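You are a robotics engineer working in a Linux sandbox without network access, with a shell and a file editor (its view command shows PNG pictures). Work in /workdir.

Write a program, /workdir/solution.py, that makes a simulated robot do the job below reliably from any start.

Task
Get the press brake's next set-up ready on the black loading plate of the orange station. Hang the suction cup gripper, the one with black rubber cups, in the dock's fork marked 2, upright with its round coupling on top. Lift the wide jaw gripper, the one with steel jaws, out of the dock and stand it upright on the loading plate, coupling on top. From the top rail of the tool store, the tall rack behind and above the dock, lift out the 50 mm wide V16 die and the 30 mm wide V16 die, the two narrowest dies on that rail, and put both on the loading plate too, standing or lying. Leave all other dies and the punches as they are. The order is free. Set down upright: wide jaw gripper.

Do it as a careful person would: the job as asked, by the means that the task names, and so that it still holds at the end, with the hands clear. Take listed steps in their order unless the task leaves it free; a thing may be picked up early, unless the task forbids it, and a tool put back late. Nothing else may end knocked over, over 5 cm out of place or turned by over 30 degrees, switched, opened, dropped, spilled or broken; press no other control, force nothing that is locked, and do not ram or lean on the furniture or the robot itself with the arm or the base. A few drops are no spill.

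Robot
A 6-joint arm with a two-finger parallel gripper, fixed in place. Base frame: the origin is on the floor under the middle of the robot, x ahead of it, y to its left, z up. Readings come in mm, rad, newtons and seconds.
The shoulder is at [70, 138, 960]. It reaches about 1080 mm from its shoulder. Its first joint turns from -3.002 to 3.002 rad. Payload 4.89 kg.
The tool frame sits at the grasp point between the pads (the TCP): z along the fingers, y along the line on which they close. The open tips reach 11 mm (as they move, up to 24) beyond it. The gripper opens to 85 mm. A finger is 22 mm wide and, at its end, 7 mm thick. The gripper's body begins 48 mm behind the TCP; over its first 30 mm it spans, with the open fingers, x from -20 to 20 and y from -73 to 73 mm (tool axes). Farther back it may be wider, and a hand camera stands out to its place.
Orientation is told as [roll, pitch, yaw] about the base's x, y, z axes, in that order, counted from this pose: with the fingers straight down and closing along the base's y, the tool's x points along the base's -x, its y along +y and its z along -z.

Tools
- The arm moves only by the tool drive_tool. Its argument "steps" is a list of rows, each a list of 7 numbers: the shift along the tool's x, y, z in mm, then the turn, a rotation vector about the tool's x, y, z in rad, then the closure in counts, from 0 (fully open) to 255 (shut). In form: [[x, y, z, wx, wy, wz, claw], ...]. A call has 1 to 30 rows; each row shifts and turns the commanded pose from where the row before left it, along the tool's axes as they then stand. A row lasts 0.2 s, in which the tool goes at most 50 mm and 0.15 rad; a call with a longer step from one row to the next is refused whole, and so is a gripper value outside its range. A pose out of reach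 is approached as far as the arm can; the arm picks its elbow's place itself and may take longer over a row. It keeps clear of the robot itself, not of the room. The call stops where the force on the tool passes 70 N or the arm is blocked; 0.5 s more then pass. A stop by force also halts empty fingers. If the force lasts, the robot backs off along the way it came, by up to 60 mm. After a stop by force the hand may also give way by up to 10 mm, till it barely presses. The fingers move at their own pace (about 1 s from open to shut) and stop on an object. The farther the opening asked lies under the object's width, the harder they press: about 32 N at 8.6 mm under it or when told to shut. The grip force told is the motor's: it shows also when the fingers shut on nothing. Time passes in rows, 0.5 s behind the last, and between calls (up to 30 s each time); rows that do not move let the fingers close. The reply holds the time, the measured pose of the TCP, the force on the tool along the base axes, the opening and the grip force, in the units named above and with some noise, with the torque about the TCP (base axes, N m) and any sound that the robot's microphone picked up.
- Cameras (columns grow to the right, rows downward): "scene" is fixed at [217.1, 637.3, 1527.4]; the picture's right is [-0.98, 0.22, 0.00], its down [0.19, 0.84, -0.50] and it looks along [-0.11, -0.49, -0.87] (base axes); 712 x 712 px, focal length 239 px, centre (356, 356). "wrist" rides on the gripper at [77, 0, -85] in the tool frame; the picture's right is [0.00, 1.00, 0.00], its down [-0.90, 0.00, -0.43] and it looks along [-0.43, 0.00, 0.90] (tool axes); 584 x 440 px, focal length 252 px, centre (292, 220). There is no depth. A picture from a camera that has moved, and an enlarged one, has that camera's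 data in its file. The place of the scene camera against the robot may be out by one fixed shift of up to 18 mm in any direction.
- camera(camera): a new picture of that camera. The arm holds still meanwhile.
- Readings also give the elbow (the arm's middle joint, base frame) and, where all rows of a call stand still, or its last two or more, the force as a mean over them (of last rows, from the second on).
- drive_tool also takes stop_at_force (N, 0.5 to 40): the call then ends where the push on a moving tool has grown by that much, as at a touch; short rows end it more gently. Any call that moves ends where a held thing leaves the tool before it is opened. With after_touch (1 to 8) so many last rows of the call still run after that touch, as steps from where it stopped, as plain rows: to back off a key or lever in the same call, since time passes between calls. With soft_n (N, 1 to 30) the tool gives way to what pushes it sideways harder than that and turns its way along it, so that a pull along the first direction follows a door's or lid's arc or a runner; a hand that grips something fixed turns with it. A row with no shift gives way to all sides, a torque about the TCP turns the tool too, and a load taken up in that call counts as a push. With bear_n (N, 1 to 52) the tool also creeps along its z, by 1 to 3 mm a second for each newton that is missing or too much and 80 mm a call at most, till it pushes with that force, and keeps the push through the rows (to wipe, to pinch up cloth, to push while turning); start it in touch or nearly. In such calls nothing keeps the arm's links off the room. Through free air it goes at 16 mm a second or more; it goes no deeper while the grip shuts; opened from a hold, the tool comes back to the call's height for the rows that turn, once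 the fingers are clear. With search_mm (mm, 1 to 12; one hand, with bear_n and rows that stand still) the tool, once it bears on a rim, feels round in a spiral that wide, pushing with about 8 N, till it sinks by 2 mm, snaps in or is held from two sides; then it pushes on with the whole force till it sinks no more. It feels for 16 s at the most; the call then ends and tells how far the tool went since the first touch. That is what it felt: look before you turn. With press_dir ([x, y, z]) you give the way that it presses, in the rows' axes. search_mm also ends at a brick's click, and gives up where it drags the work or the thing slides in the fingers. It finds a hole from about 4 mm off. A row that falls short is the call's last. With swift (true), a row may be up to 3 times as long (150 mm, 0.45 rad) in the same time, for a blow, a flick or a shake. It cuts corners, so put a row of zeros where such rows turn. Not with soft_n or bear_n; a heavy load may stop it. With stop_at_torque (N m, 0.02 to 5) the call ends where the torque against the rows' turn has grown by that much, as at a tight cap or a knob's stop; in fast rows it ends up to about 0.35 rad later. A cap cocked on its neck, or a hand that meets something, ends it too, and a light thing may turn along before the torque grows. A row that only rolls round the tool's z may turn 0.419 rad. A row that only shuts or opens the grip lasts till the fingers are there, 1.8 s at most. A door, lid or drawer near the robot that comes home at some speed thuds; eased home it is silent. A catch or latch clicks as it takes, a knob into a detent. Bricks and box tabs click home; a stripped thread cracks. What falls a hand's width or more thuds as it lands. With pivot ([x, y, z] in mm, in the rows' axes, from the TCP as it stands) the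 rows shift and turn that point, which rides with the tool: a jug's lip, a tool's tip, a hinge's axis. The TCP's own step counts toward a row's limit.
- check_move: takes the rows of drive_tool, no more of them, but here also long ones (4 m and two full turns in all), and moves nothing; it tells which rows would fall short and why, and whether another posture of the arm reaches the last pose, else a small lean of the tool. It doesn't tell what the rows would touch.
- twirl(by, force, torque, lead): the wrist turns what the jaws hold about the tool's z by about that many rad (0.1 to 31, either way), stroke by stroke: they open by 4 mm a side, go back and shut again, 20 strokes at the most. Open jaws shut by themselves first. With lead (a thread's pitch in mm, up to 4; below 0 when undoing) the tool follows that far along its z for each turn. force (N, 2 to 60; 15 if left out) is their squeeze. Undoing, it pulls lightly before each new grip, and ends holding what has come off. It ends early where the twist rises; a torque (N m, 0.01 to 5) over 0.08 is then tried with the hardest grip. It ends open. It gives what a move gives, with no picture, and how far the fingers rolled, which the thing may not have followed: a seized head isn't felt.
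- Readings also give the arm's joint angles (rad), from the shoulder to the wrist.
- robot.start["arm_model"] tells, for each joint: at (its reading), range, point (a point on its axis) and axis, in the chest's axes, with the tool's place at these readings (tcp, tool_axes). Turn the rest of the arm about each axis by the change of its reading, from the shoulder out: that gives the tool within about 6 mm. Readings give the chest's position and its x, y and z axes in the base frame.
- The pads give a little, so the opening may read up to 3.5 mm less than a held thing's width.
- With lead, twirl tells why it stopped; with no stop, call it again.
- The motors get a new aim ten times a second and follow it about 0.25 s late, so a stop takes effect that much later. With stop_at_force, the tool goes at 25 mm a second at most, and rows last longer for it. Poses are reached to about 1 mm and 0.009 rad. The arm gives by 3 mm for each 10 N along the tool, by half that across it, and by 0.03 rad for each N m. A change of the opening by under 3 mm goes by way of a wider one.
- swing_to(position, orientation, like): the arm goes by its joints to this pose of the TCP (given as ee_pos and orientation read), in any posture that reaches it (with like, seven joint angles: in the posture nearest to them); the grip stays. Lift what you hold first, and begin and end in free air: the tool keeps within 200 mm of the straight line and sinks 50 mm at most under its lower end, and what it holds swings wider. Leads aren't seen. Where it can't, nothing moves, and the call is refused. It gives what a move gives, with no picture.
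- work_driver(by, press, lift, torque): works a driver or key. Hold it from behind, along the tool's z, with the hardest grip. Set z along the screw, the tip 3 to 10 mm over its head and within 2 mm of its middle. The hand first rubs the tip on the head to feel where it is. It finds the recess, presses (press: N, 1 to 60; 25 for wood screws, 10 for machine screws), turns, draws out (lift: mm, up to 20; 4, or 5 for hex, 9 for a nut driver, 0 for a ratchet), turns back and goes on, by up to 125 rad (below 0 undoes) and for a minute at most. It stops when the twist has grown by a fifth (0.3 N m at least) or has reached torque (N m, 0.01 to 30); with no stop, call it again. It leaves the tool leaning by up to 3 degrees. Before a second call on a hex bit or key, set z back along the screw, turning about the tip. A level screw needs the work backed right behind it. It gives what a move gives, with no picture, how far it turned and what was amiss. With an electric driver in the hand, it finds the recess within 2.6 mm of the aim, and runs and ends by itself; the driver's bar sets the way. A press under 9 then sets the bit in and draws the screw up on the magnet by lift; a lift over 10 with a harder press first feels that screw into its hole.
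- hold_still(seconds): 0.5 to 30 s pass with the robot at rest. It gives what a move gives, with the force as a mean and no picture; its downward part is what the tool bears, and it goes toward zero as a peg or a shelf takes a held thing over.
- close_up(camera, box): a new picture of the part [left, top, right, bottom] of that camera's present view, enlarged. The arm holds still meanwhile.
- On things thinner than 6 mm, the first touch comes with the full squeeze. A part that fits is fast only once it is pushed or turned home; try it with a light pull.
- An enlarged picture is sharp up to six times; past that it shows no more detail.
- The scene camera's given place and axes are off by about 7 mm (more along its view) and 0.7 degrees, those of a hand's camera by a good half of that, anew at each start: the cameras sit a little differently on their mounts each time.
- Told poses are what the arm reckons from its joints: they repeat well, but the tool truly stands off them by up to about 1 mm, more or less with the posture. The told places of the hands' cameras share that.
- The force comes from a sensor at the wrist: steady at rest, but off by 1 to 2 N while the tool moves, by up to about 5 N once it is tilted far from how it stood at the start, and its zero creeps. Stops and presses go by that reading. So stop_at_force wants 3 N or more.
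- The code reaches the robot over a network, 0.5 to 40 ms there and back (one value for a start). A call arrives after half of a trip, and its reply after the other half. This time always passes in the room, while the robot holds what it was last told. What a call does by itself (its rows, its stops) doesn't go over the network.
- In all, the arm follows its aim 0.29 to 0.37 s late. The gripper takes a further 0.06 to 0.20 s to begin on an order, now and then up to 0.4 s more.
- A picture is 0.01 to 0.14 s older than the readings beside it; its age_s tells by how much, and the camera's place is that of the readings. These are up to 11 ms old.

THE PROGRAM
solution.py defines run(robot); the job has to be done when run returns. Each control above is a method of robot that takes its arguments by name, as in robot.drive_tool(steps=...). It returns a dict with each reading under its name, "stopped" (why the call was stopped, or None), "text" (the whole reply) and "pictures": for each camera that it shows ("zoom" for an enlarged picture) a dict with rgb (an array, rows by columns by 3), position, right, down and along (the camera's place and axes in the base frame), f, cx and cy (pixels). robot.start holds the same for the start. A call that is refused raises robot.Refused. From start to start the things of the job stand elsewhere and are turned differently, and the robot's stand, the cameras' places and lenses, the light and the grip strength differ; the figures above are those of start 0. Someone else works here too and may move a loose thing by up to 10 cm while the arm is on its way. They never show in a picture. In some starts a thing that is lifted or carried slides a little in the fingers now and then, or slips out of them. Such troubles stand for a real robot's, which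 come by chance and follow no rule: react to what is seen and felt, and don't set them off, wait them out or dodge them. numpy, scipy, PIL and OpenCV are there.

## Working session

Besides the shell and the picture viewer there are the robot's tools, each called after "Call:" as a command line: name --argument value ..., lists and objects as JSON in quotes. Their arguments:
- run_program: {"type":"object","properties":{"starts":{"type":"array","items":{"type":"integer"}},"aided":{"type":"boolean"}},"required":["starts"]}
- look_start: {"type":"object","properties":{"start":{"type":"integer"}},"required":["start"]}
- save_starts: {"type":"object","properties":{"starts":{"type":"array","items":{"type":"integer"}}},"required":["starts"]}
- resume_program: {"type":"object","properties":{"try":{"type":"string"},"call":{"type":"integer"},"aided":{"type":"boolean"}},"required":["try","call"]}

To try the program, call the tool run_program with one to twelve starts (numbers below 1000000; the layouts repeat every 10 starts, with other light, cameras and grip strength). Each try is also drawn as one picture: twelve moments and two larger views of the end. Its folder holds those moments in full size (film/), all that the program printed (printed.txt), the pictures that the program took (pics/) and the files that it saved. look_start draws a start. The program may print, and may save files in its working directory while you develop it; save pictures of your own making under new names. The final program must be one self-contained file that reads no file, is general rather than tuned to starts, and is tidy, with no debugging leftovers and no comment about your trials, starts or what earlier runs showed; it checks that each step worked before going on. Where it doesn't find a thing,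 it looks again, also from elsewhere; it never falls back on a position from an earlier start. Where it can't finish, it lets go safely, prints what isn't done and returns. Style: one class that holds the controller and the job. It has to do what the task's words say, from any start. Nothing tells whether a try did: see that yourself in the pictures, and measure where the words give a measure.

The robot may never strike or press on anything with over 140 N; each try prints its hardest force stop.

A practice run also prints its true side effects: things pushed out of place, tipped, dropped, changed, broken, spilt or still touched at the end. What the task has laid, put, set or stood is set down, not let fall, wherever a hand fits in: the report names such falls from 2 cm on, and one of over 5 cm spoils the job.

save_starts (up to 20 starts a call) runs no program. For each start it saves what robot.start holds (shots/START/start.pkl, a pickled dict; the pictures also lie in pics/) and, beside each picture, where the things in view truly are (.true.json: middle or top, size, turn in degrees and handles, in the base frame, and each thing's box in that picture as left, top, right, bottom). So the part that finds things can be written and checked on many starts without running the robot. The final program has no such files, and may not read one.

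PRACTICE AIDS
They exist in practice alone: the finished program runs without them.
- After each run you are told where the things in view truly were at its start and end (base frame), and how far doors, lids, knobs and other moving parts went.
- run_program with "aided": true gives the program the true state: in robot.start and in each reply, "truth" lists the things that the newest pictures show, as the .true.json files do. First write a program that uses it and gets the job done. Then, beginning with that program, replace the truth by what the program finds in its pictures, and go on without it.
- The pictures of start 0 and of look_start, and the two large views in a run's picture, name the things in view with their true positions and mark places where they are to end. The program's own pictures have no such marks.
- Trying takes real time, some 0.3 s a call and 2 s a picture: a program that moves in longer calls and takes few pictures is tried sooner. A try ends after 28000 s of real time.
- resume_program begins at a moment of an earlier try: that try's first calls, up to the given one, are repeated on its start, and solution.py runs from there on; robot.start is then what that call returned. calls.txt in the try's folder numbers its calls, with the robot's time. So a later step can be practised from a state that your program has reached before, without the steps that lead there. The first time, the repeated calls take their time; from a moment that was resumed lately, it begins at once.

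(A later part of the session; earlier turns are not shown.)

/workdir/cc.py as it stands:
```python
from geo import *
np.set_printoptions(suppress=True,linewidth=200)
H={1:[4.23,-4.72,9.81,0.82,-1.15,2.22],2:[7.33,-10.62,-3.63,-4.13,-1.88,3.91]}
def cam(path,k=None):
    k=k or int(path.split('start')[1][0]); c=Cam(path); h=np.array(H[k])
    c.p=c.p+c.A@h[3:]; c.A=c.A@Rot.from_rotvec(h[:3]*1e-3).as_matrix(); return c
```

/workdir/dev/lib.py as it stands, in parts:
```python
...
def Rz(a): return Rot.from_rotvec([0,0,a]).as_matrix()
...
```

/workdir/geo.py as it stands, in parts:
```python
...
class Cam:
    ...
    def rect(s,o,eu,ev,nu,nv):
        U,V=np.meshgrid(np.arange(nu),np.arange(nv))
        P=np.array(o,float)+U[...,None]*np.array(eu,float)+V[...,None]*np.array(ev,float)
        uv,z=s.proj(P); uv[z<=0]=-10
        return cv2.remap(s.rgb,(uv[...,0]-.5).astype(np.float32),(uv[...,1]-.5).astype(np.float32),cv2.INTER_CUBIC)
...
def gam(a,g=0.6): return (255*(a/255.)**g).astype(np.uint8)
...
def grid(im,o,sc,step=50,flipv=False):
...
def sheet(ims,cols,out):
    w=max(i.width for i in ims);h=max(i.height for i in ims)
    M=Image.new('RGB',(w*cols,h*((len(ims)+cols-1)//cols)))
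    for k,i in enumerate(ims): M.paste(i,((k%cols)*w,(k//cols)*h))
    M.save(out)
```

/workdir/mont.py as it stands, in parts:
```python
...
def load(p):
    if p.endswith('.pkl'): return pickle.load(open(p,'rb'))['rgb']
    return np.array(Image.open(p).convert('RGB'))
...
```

View /workdir/v/a.png

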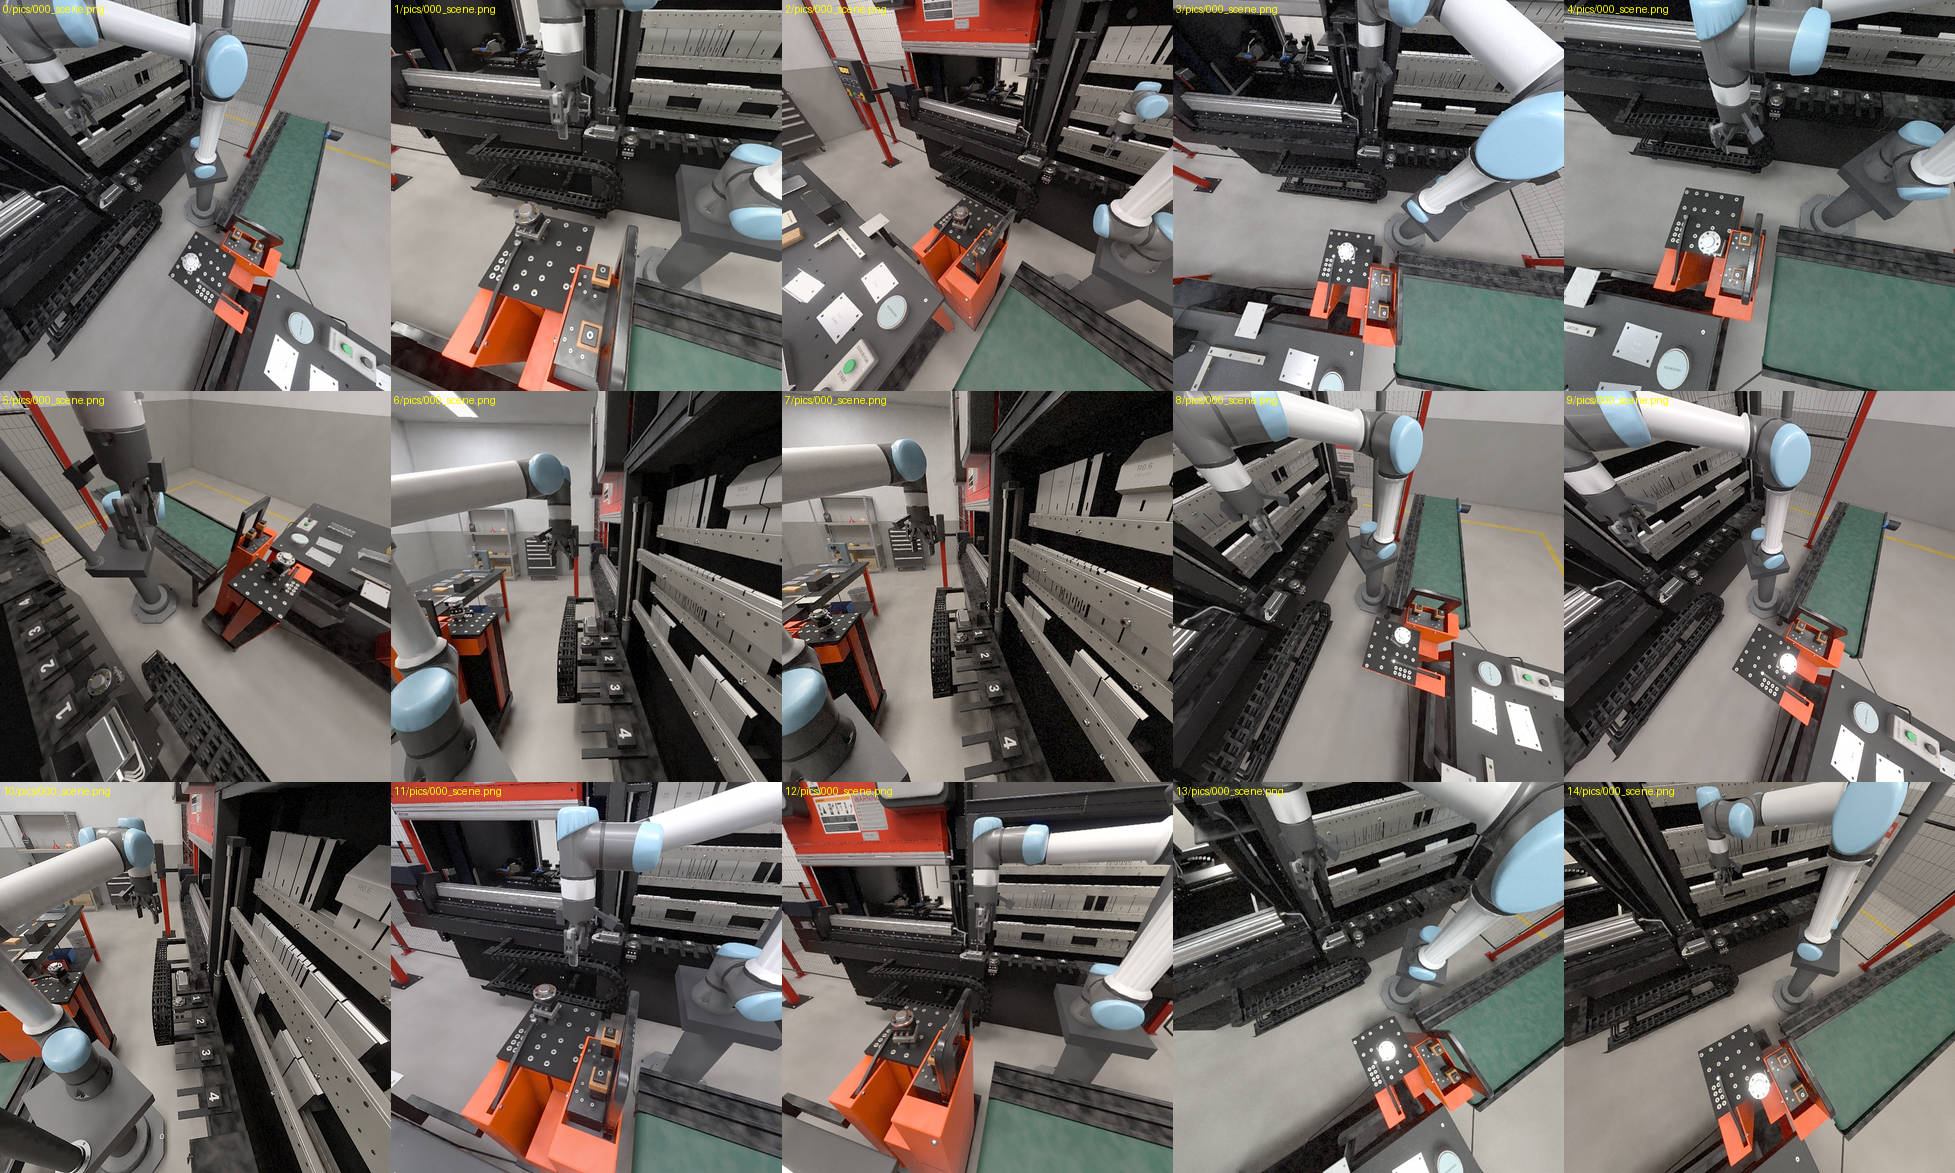

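```bash
cd /workdir; cat > ba3.py <<'EOF'
from cal import *
np.set_printoptions(suppress=True,linewidth=200)
obs=pickle.load(open('v/obs.pkl','rb'))
S=np.array([[-67.37, -105.02], [-4.22, -104.99], [58.9, -104.97], [101.0, -103.9], [144.04, -102.86], [-67.33, -38.91], [-4.22, -38.84], [50.92, -38.79], [88.93, -36.8], [130.99, -35.75], [-67.33, 24.25], [-1.27, 24.29], [55.82, 24.29], [-64.31, 67.36], [3.72, 64.31], [55.73, 64.38], [7.7, 101.39], [57.77, 101.36], [113.01, 29.27], [113.1, 50.34], [113.04, 71.35], [113.04, 92.4], [133.01, 29.32], [132.98, 50.35], [132.96, 71.36], [132.94, 92.37]])
for k in (0,1):
  for sub in ((0,1,2,3,4,5,6),(0,1,4),(0,3,4),(0,3,5),(0,3,5,6),(0,3,4,6),(3,4,6),(0,1,5),(0,2,4,6)):
    O=[o for o in obs if o[0]==k and o[2]=='_z0' and o[1] in sub]
    def res(x):
        P3=np.column_stack([S,np.full(26,799.)])@Rz(x[9]*1e-3).T+x[6:9]; out=[]
        for _,i,suf,p,A,xy,ids in O:
            q=(P3[ids]-p-A@x[3:6])@(A@Rot.from_rotvec(x[:3]*1e-3).as_matrix())
            out.append(((q[:,:2]/q[:,2:]-xy)*q[:,2:]).ravel()/0.3)
        return np.concatenate(out+[x[:3]/7,x[3:6]/4,[x[8]/1]])
    r=least_squares(res,np.zeros(10),loss='soft_l1'); x=r.x
    pt=lambda P:x[3:6]+Rot.from_rotvec(x[:3]*1e-3).apply(P)-P
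    print(k,sub,x.round(1),'at150',pt(np.array([0,0,150.])).round(2),'at250',pt(np.array([0,-80,250.])).round(2))
EOF
python3 ba3.py
cat > t.py <<'EOF'
from cc import *
ims=[]
for z in (800,845,890):
  for k,n in ((2,'p0'),(2,'p4'),(2,'p5'),(2,'p3')):
    c=cam(f'runs/013_start{k}/{n}.pkl'); sc=1.2
    im=c.rect([-230,250,z],[1/sc,0,0],[0,-1/sc,0],int(400*sc),int(400*sc)); ims.append(grid(gam(im,0.6),(-230,250),sc,50))
sheet(ims,4,'v/a.png')
EOF
python3 t.py
```

```text
0 (0, 1, 2, 3, 4, 5, 6) [ 4.1 -4.   7.7  0.5 -1.2  2.2  0.  -0.  -0.1 -1.7] at150 [-0.06 -1.81  2.2 ] at250 [ 0.17 -2.22  1.88]
0 (0, 1, 4) [ 2.8  0.1  1.3 -1.1 -1.3  1.5  0.2 -0.3  0.7  5.6] at150 [-1.06 -1.75  1.52] at250 [-0.95 -2.03  1.29]
0 (0, 3, 4) [ 4.1 -1.3  6.1 -0.5 -1.   1.9  0.2 -0.   0.3  0.3] at150 [-0.65 -1.65  1.94] at250 [-0.29 -2.05  1.62]
0 (0, 3, 5) [ 4.8 -2.5  6.7  0.1 -0.8  1.9  0.   0.   0.5 -0.5] at150 [-0.29 -1.56  1.88] at250 [-0.   -2.03  1.5 ]
0 (0, 3, 5, 6) [ 5.7 -3.4  8.6  0.4 -0.6  2.3 -0.  -0.  -0.1 -2.5] at150 [-0.15 -1.5   2.32] at250 [ 0.2  -2.07  1.86]
0 (0, 3, 4, 6) [ 4.4 -2.4  8.2 -0.1 -1.   2.2  0.1 -0.  -0.1 -2. ] at150 [-0.48 -1.66  2.19] at250 [-0.05 -2.1   1.84]
0 (3, 4, 6) [ 3.1 -2.8  6.5  0.  -1.5  2.2  0.1 -0.1 -0.2 -0.5] at150 [-0.38 -1.95  2.25] at250 [-0.14 -2.26  2.  ]
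0 (0, 1, 5) [ 4.3 -0.3  0.8 -0.8 -1.   2.1  0.  -0.3  0.2  6.2] at150 [-0.83 -1.69  2.08] at250 [-0.81 -2.12  1.73]
0 (0, 2, 4, 6) [ 3.8 -1.7  5.4 -0.4 -1.4  2.4  0.1 -0.1 -0.4  1.2] at150 [-0.63 -1.99  2.41] at250 [-0.36 -2.36  2.11]
1 (0, 1, 2, 3, 4, 5, 6) [  7.3 -10.7  -3.3  -4.1  -1.9   3.9  -1.    1.7   0.1   2.3] at150 [-5.7  -3.    3.89] at250 [-7.03 -3.72  3.3 ]
1 (0, 1, 4) [ 7.1 -9.9 -3.2 -4.3 -2.2  4.4 -0.9  1.9 -0.6  2.3] at150 [-5.8  -3.22  4.41] at250 [-7.06 -3.93  3.83]
1 (0, 3, 4) [  6.6 -10.7  -2.1  -4.1  -2.1   3.6  -1.    1.9   0.5   1.2] at150 [-5.65 -3.05  3.61] at250 [-6.89 -3.71  3.07]
1 (0, 3, 5) [  6.6 -12.5  -1.2  -3.4  -2.1   3.5  -1.1   2.    0.7   0.1] at150 [-5.24 -3.07  3.49] at250 [-6.58 -3.72  2.96]
1 (0, 3, 5, 6) [  7.5 -11.6  -2.7  -3.8  -1.9   4.   -1.1   1.8   0.1   1.6] at150 [-5.51 -3.02  4.  ] at250 [-6.88 -3.77  3.4 ]
1 (0, 3, 4, 6) [  6.8 -10.6  -2.9  -4.2  -2.1   3.9  -1.    1.8   0.1   1.9] at150 [-5.76 -3.1   3.92] at250 [-7.05 -3.77  3.37]
1 (3, 4, 6) [  6.3 -10.6  -2.6  -4.1  -2.3   4.   -1.1   1.8   0.1   1.7] at150 [-5.72 -3.22  4.04] at250 [-6.99 -3.85  3.52]
1 (0, 1, 5) [  8.2 -15.9   4.7  -2.1  -1.6   3.7  -1.    2.    0.2  -7. ] at150 [-4.48 -2.85  3.71] at250 [-5.68 -3.67  3.05]
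1 (0, 2, 4, 6) [ 7.6 -9.1 -4.7 -4.8 -1.7  3.9 -1.   1.7  0.1  3.9] at150 [-6.18 -2.88  3.86] at250 [-7.46 -3.64  3.24]
```

View /workdir/v/a.png

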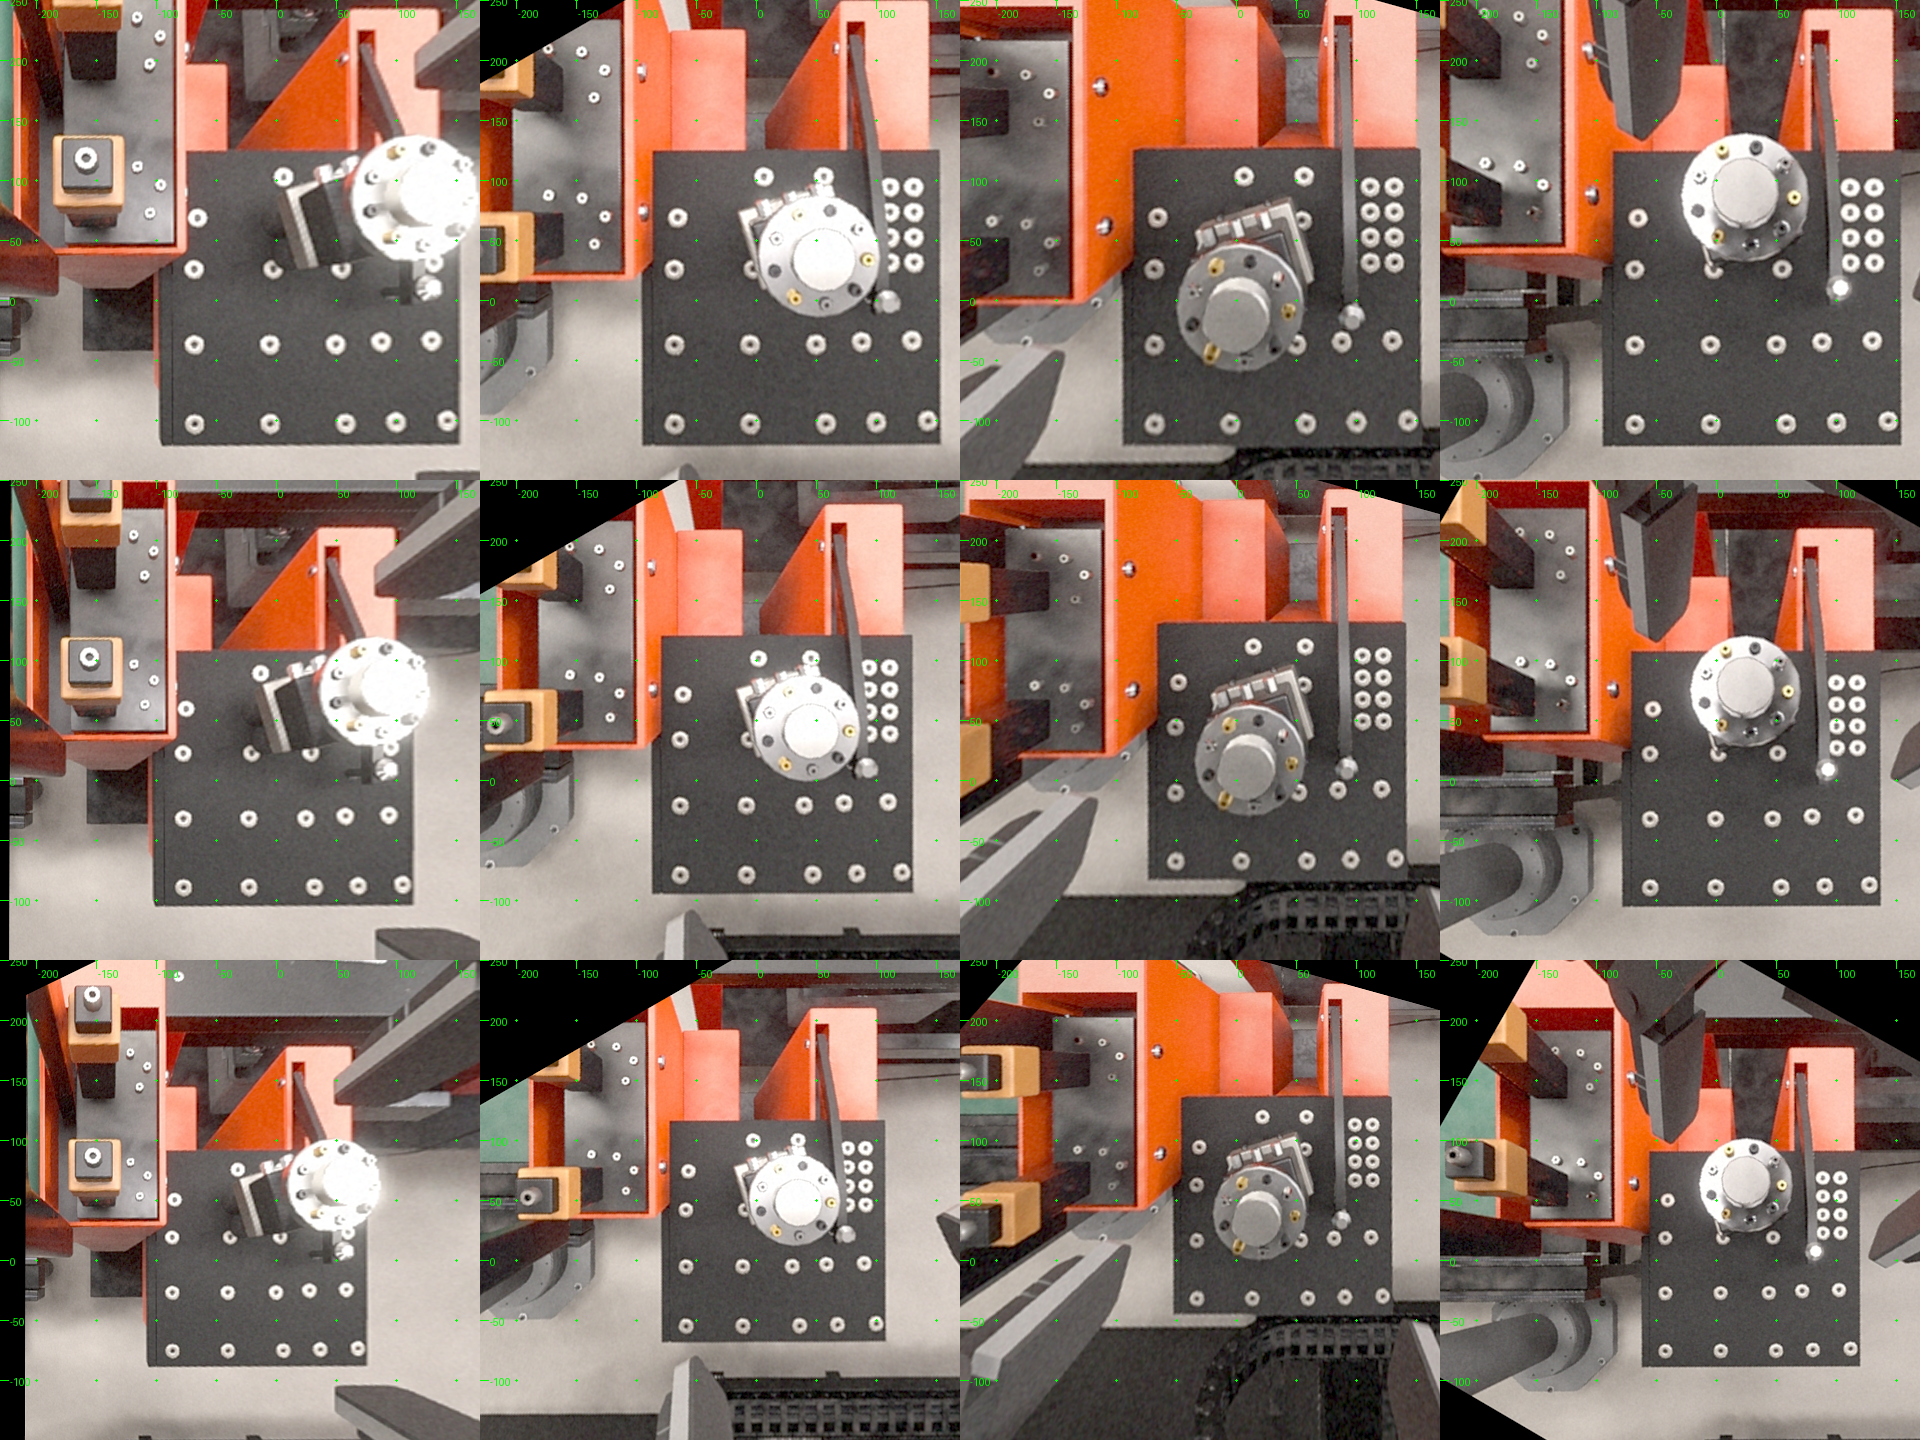

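```bash
cd /workdir; sed -n '/^def run/,$p' runs/012_start2/solution.py; cut -c1-230 runs/012_start2/printed.txt | head -70; cat runs/012_start2/calls.txt | tail -30 | cut -c1-200; python3 - <<'EOF'
import pickle,numpy as np
for i in range(0,30,3):
    d=pickle.load(open(f'/workdir/shots/{i}/start.pkl','rb')); print(i,d['chest position'],d['pictures']['wrist']['f'],d['pictures']['wrist']['rgb'].shape)
print(d.keys()); print(d['arm_model'])
EOF
```

```text
def run(robot):
    b=B(robot); b.C=np.eye(3); b.o=np.array([700,260,0.])
    a=np.radians(36)
    H=frame([np.sin(a),-np.cos(a),0],[0,0,-1])
    cl=30
    tip=np.array([0,37.8,14.])
    def at(x,y,z=1383): return np.array([x,y,z])-H@tip
    b.go(at(-325,-940),H,claw=cl); b.go(at(-325,-1012),H,step=15); b.go(at(-325,-1018),H); b.rest()
    b.go(at(-325,-1035),H,step=1,stop_at_force=3); b.rest(); b.snap('f1'); b.dies()
    pd=[float(v) for v in H.T@[0,-1,0]]
    N=7
    for k in range(22):
        st=[float(v) for v in H.T@[-0.3 if k<14 else -1,0,0]]
        b.last=robot.drive_tool(steps=[st+[0,0,0,cl]]*3+[[0]*6+[cl]]*2,bear_n=N,press_dir=pd)
        p,R=b.pose()
        print(k,(p+R@tip-b.o).round(1),b.last['contact_force'],b.last['gripper_width'],b.last['stopped'],b.last['clock'])
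        if k in (6,9,13,21):
            b.snap('g%d'%k); b.dies()
move-> [-363.  -950.  1382.8] err [ 0.8  0.9 -0.2] [-0.003 -0.003  0.002] q [-1.567, 0.265, 0.0, 1.529, 3.36, 0.949, -0.003] F [-1.3, -3.3, 2.2] T [0.27, 0.25, 0.46] w 75.6 0.1 t 57.6 None []
move-> [ -364.1 -1023.7  1382.9] err [-0.3 -0.8 -0.1] [-0.002 -0.003  0.002] q [-1.571, 0.438, 0.0, 1.29, 3.295, 0.944, -0.003] F [-1.0, -3.7, 2.1] T [0.28, 0.24, 0.45] w 75.6 0.0 t 59.3 None []
move-> [ -364.3 -1028.6  1383.2] err [-0.5  0.3  0.2] [0.007 0.008 0.002] q [-1.574, 0.456, 0.0, 1.271, 3.304, 0.932, 0.003] F [-1.2, -3.6, 1.9] T [0.22, 0.21, 0.47] w 75.6 0.1 t 60.2 None []
rest [ -364.3 -1028.6  1383. ] F [-1.3 -3.3  1.9] T [0.21 0.2  0.46] w 75.6 0.0
move-> [ -363.1 -1038.2  1383.9] err [0.7 7.7 0.9] [ 0.007  0.001 -0.001] q [-1.571, 0.476, 0.0, 1.232, 3.281, 0.935, 0.002] F [-1.8, -1.8, 1.9] T [0.25, 0.25, 0.55] w 76.0 0.5 t 65.1 stopped in row 15: the force on the tool chang
rest [ -363.1 -1038.2  1383.9] F [-1.9 -1.7  2.4] T [0.26 0.23 0.54] w 76.0 0.3
   truth vee-sixteen die [50.0, 28.0, 160.0] [ -355. -1040.  1415.] 180.0 0
   truth vee-sixteen die [100.0, 28.0, 160.0] [ -278. -1040.  1415.] -180.0 0
0 [ -324.6 -1028.   1383.9] [-0.2, 6.7, 1.5] 77.5 None 68.1
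1 [ -324.6 -1028.2  1383.9] [1.0, 7.7, 0.9] 77.5 None 69.8
2 [ -324.6 -1028.3  1383.8] [4.2, 7.1, 1.4] 77.5 None 71.5
3 [ -325.5 -1028.2  1383.9] [3.4, 7.0, 1.1] 77.5 None 73.2
4 [ -325.6 -1028.3  1383.9] [4.3, 7.2, 1.0] 77.5 None 74.8
5 [ -326.3 -1028.3  1383.8] [3.9, 7.5, 0.9] 77.5 None 76.5
6 [ -327.4 -1028.3  1384. ] [4.5, 7.1, 1.3] 77.5 None 78.2
   truth vee-sixteen die [50.0, 28.0, 160.0] [ -355. -1040.  1415.] 180.0 0
   truth vee-sixteen die [100.0, 28.0, 160.0] [ -278. -1040.  1415.] -180.0 0
7 [ -328.2 -1028.2  1384.1] [4.3, 7.2, 1.0] 77.5 None 80.0
8 [ -330.4 -1029.4  1384. ] [1.4, 7.3, 1.2] 77.5 None 81.6
9 [ -330.5 -1029.5  1384.1] [4.6, 6.9, 1.9] 77.5 None 83.3
   truth vee-sixteen die [50.0, 28.0, 160.0] [ -357. -1041.  1415.] 180.0 0
   truth vee-sixteen die [100.0, 28.0, 160.0] [ -278. -1040.  1415.] -180.0 0
10 [ -330.9 -1029.6  1384.3] [4.2, 7.0, 1.5] 77.5 None 85.1
11 [ -330.8 -1029.6  1384.3] [5.6, 5.8, 2.0] 77.5 None 86.7
12 [ -331.  -1029.6  1384.3] [6.9, 6.2, 1.4] 77.5 None 88.4
13 [ -332.5 -1029.8  1384.5] [5.5, 6.9, 1.8] 77.9 None 90.1
   truth vee-sixteen die [50.0, 28.0, 160.0] [ -359. -1042.  1415.] 180.0 1
   truth vee-sixteen die [100.0, 28.0, 160.0] [ -278. -1040.  1415.] -180.0 0
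14 [ -334.7 -1029.7  1384.8] [7.0, 6.9, 1.3] 77.9 None 91.8
15 [ -337.6 -1029.8  1384.4] [8.0, 7.5, 2.7] 77.9 None 93.5
16 [ -341.2 -1030.1  1385.2] [6.6, 6.8, 3.4] 77.5 None 95.2
17 [ -344.7 -1029.9  1385.2] [6.8, 6.6, 3.6] 77.5 None 96.9
18 [ -347.6 -1030.   1384.9] [6.8, 6.8, 3.9] 77.9 None 98.6
19 [ -350.5 -1029.9  1385.3] [6.5, 6.5, 3.4] 77.5 None 100.3
20 [ -353.1 -1030.   1385.3] [7.0, 6.1, 4.0] 77.5 None 102.0
21 [ -355.6 -1030.6  1385.3] [8.4, 6.8, 3.9] 77.9 None 103.6
   truth vee-sixteen die [50.0, 28.0, 160.0] [ -382. -1041.  1415.] 180.0 0
   truth vee-sixteen die [100.0, 28.0, 160.0] [ -278. -1040.  1415.] -180.0 0
39 61.5 s drive_tool
40 65.1 s drive_tool
41 66.4 s drive_tool
42 66.4 s camera
43 68.1 s drive_tool
44 69.8 s drive_tool
45 71.5 s drive_tool
46 73.2 s drive_tool
47 74.8 s drive_tool
48 76.5 s drive_tool
49 78.2 s drive_tool
50 78.2 s camera
51 80.0 s drive_tool
52 81.6 s drive_tool
53 83.3 s drive_tool
54 83.4 s camera
55 85.1 s drive_tool
56 86.7 s drive_tool
57 88.4 s drive_tool
58 90.1 s drive_tool
59 90.2 s camera
60 91.8 s drive_tool
61 93.5 s drive_tool
62 95.2 s drive_tool
63 96.9 s drive_tool
64 98.6 s drive_tool
65 100.3 s drive_tool
66 102.0 s drive_tool
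67 103.6 s drive_tool
68 103.7 s camera
0 [0.1, 0.0, 960.2] 251.6 (440, 584, 3)
3 [-0.1, 0.1, 960.2] 251.6 (440, 584, 3)
6 [0.2, 0.0, 959.9] 251.6 (440, 584, 3)
9 [0.1, 0.1, 960.0] 251.6 (440, 584, 3)
12 [0.1, 0.0, 960.0] 251.6 (440, 584, 3)
15 [-0.1, -0.1, 960.0] 251.6 (440, 584, 3)
18 [-0.2, -0.1, 959.9] 251.6 (440, 584, 3)
21 [0.2, 0.1, 959.9] 251.6 (440, 584, 3)
24 [-0.1, 0.1, 960.0] 251.6 (440, 584, 3)
27 [0.2, -0.3, 959.9] 251.6 (440, 584, 3)
dict_keys(['stopped', 'text', 'clock', 'ee_pos', 'orientation', 'contact_force', 'wrist_torque', 'gripper_width', 'grip_force', 'joint angles', 'elbow', 'chest position', 'chest axes', 'pictures', 'arm_model'])
{'at': [-0.13823, -0.11572, 0.0, 1.45665, 1.34094, 1.57115, -0.13806], 'range': [[-2.96706, 2.96706], [-1.65806, 1.95477], [0.0, 0.0], [0.03491, 2.86234], [-1.15192, 4.76475], [-2.96706, 2.96706], [-3.05433, 3.05433]], 'point': [[60.0, 0.0, 0.0], [79.0, 136.7, 0.0], [79.0, 136.7, 0.0], [12.4, 13.7, 422.2], [390.4, -38.9, 511.5], [407.9, 86.9, 511.5], [506.9, 73.1, 411.5]], 'axis': [[0.0, 0.0, 1.0], [0.1377, 0.9905, 0.0], [0.0, 0.0, 0.0], [0.1377, 0.9905, 0.0], [-0.1377, -0.9905, 0.0], [-0.9905, 0.1377, 0.0], [0.0, -0.0003, -1.0]], 'slides': [False, False, False, False, False, False, False], 'tcp': [506.9, 73.1, 269.5], 'tool_axes': [[-1.0, 0.0001, 0.0], [0.0001, 1.0, -0.0003], [0.0, -0.0003, -1.0]]}
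```

```bash
cd /workdir; cat > t.py <<'EOF'
from cc import *
from scipy.optimize import minimize
c=cam('runs/013_start2/k5_z0.pkl'); res=0.2
g=c.rect([-305.8-20,-783.5-25,800],[res,0,0],[0,res,0],200,250).min(2).astype(np.float32)
m=(g>(np.percentile(g,99)+np.median(g))/2).astype(np.float32)
def draw(P,w):
    im=np.zeros((250,200),np.uint8); cv2.polylines(im,[np.round((P+[20,25])/res*16).astype(np.int32)],False,255,int(round(w/res)),cv2.LINE_AA,4); return im/255.
P=np.array([(9,-11),(4,-15),(-3,-15),(-8,-9),(-5,-2),(9,13),(-9,13)],float)*[1,1]
f=lambda x:((cv2.GaussianBlur(draw(x.reshape(-1,2),5.6),(0,0),2)-m)**2).sum()
r=minimize(f,P.ravel(),method='Powell'); Q=r.x.reshape(-1,2).round(1); print(Q.tolist(),r.fun)
Image.fromarray(np.dstack([m*255,draw(Q,5.6)*255,m*0]).astype(np.uint8)).resize((400,500)).save('v/a.png')
EOF
python3 t.py
```

```text
[[8.5, -10.5], [3.1, -15.5], [-5.9, -14.2], [-8.0, -6.8], [-4.0, -2.3], [10.5, 12.4], [-9.0, 12.8]] 819.4856067548376
```

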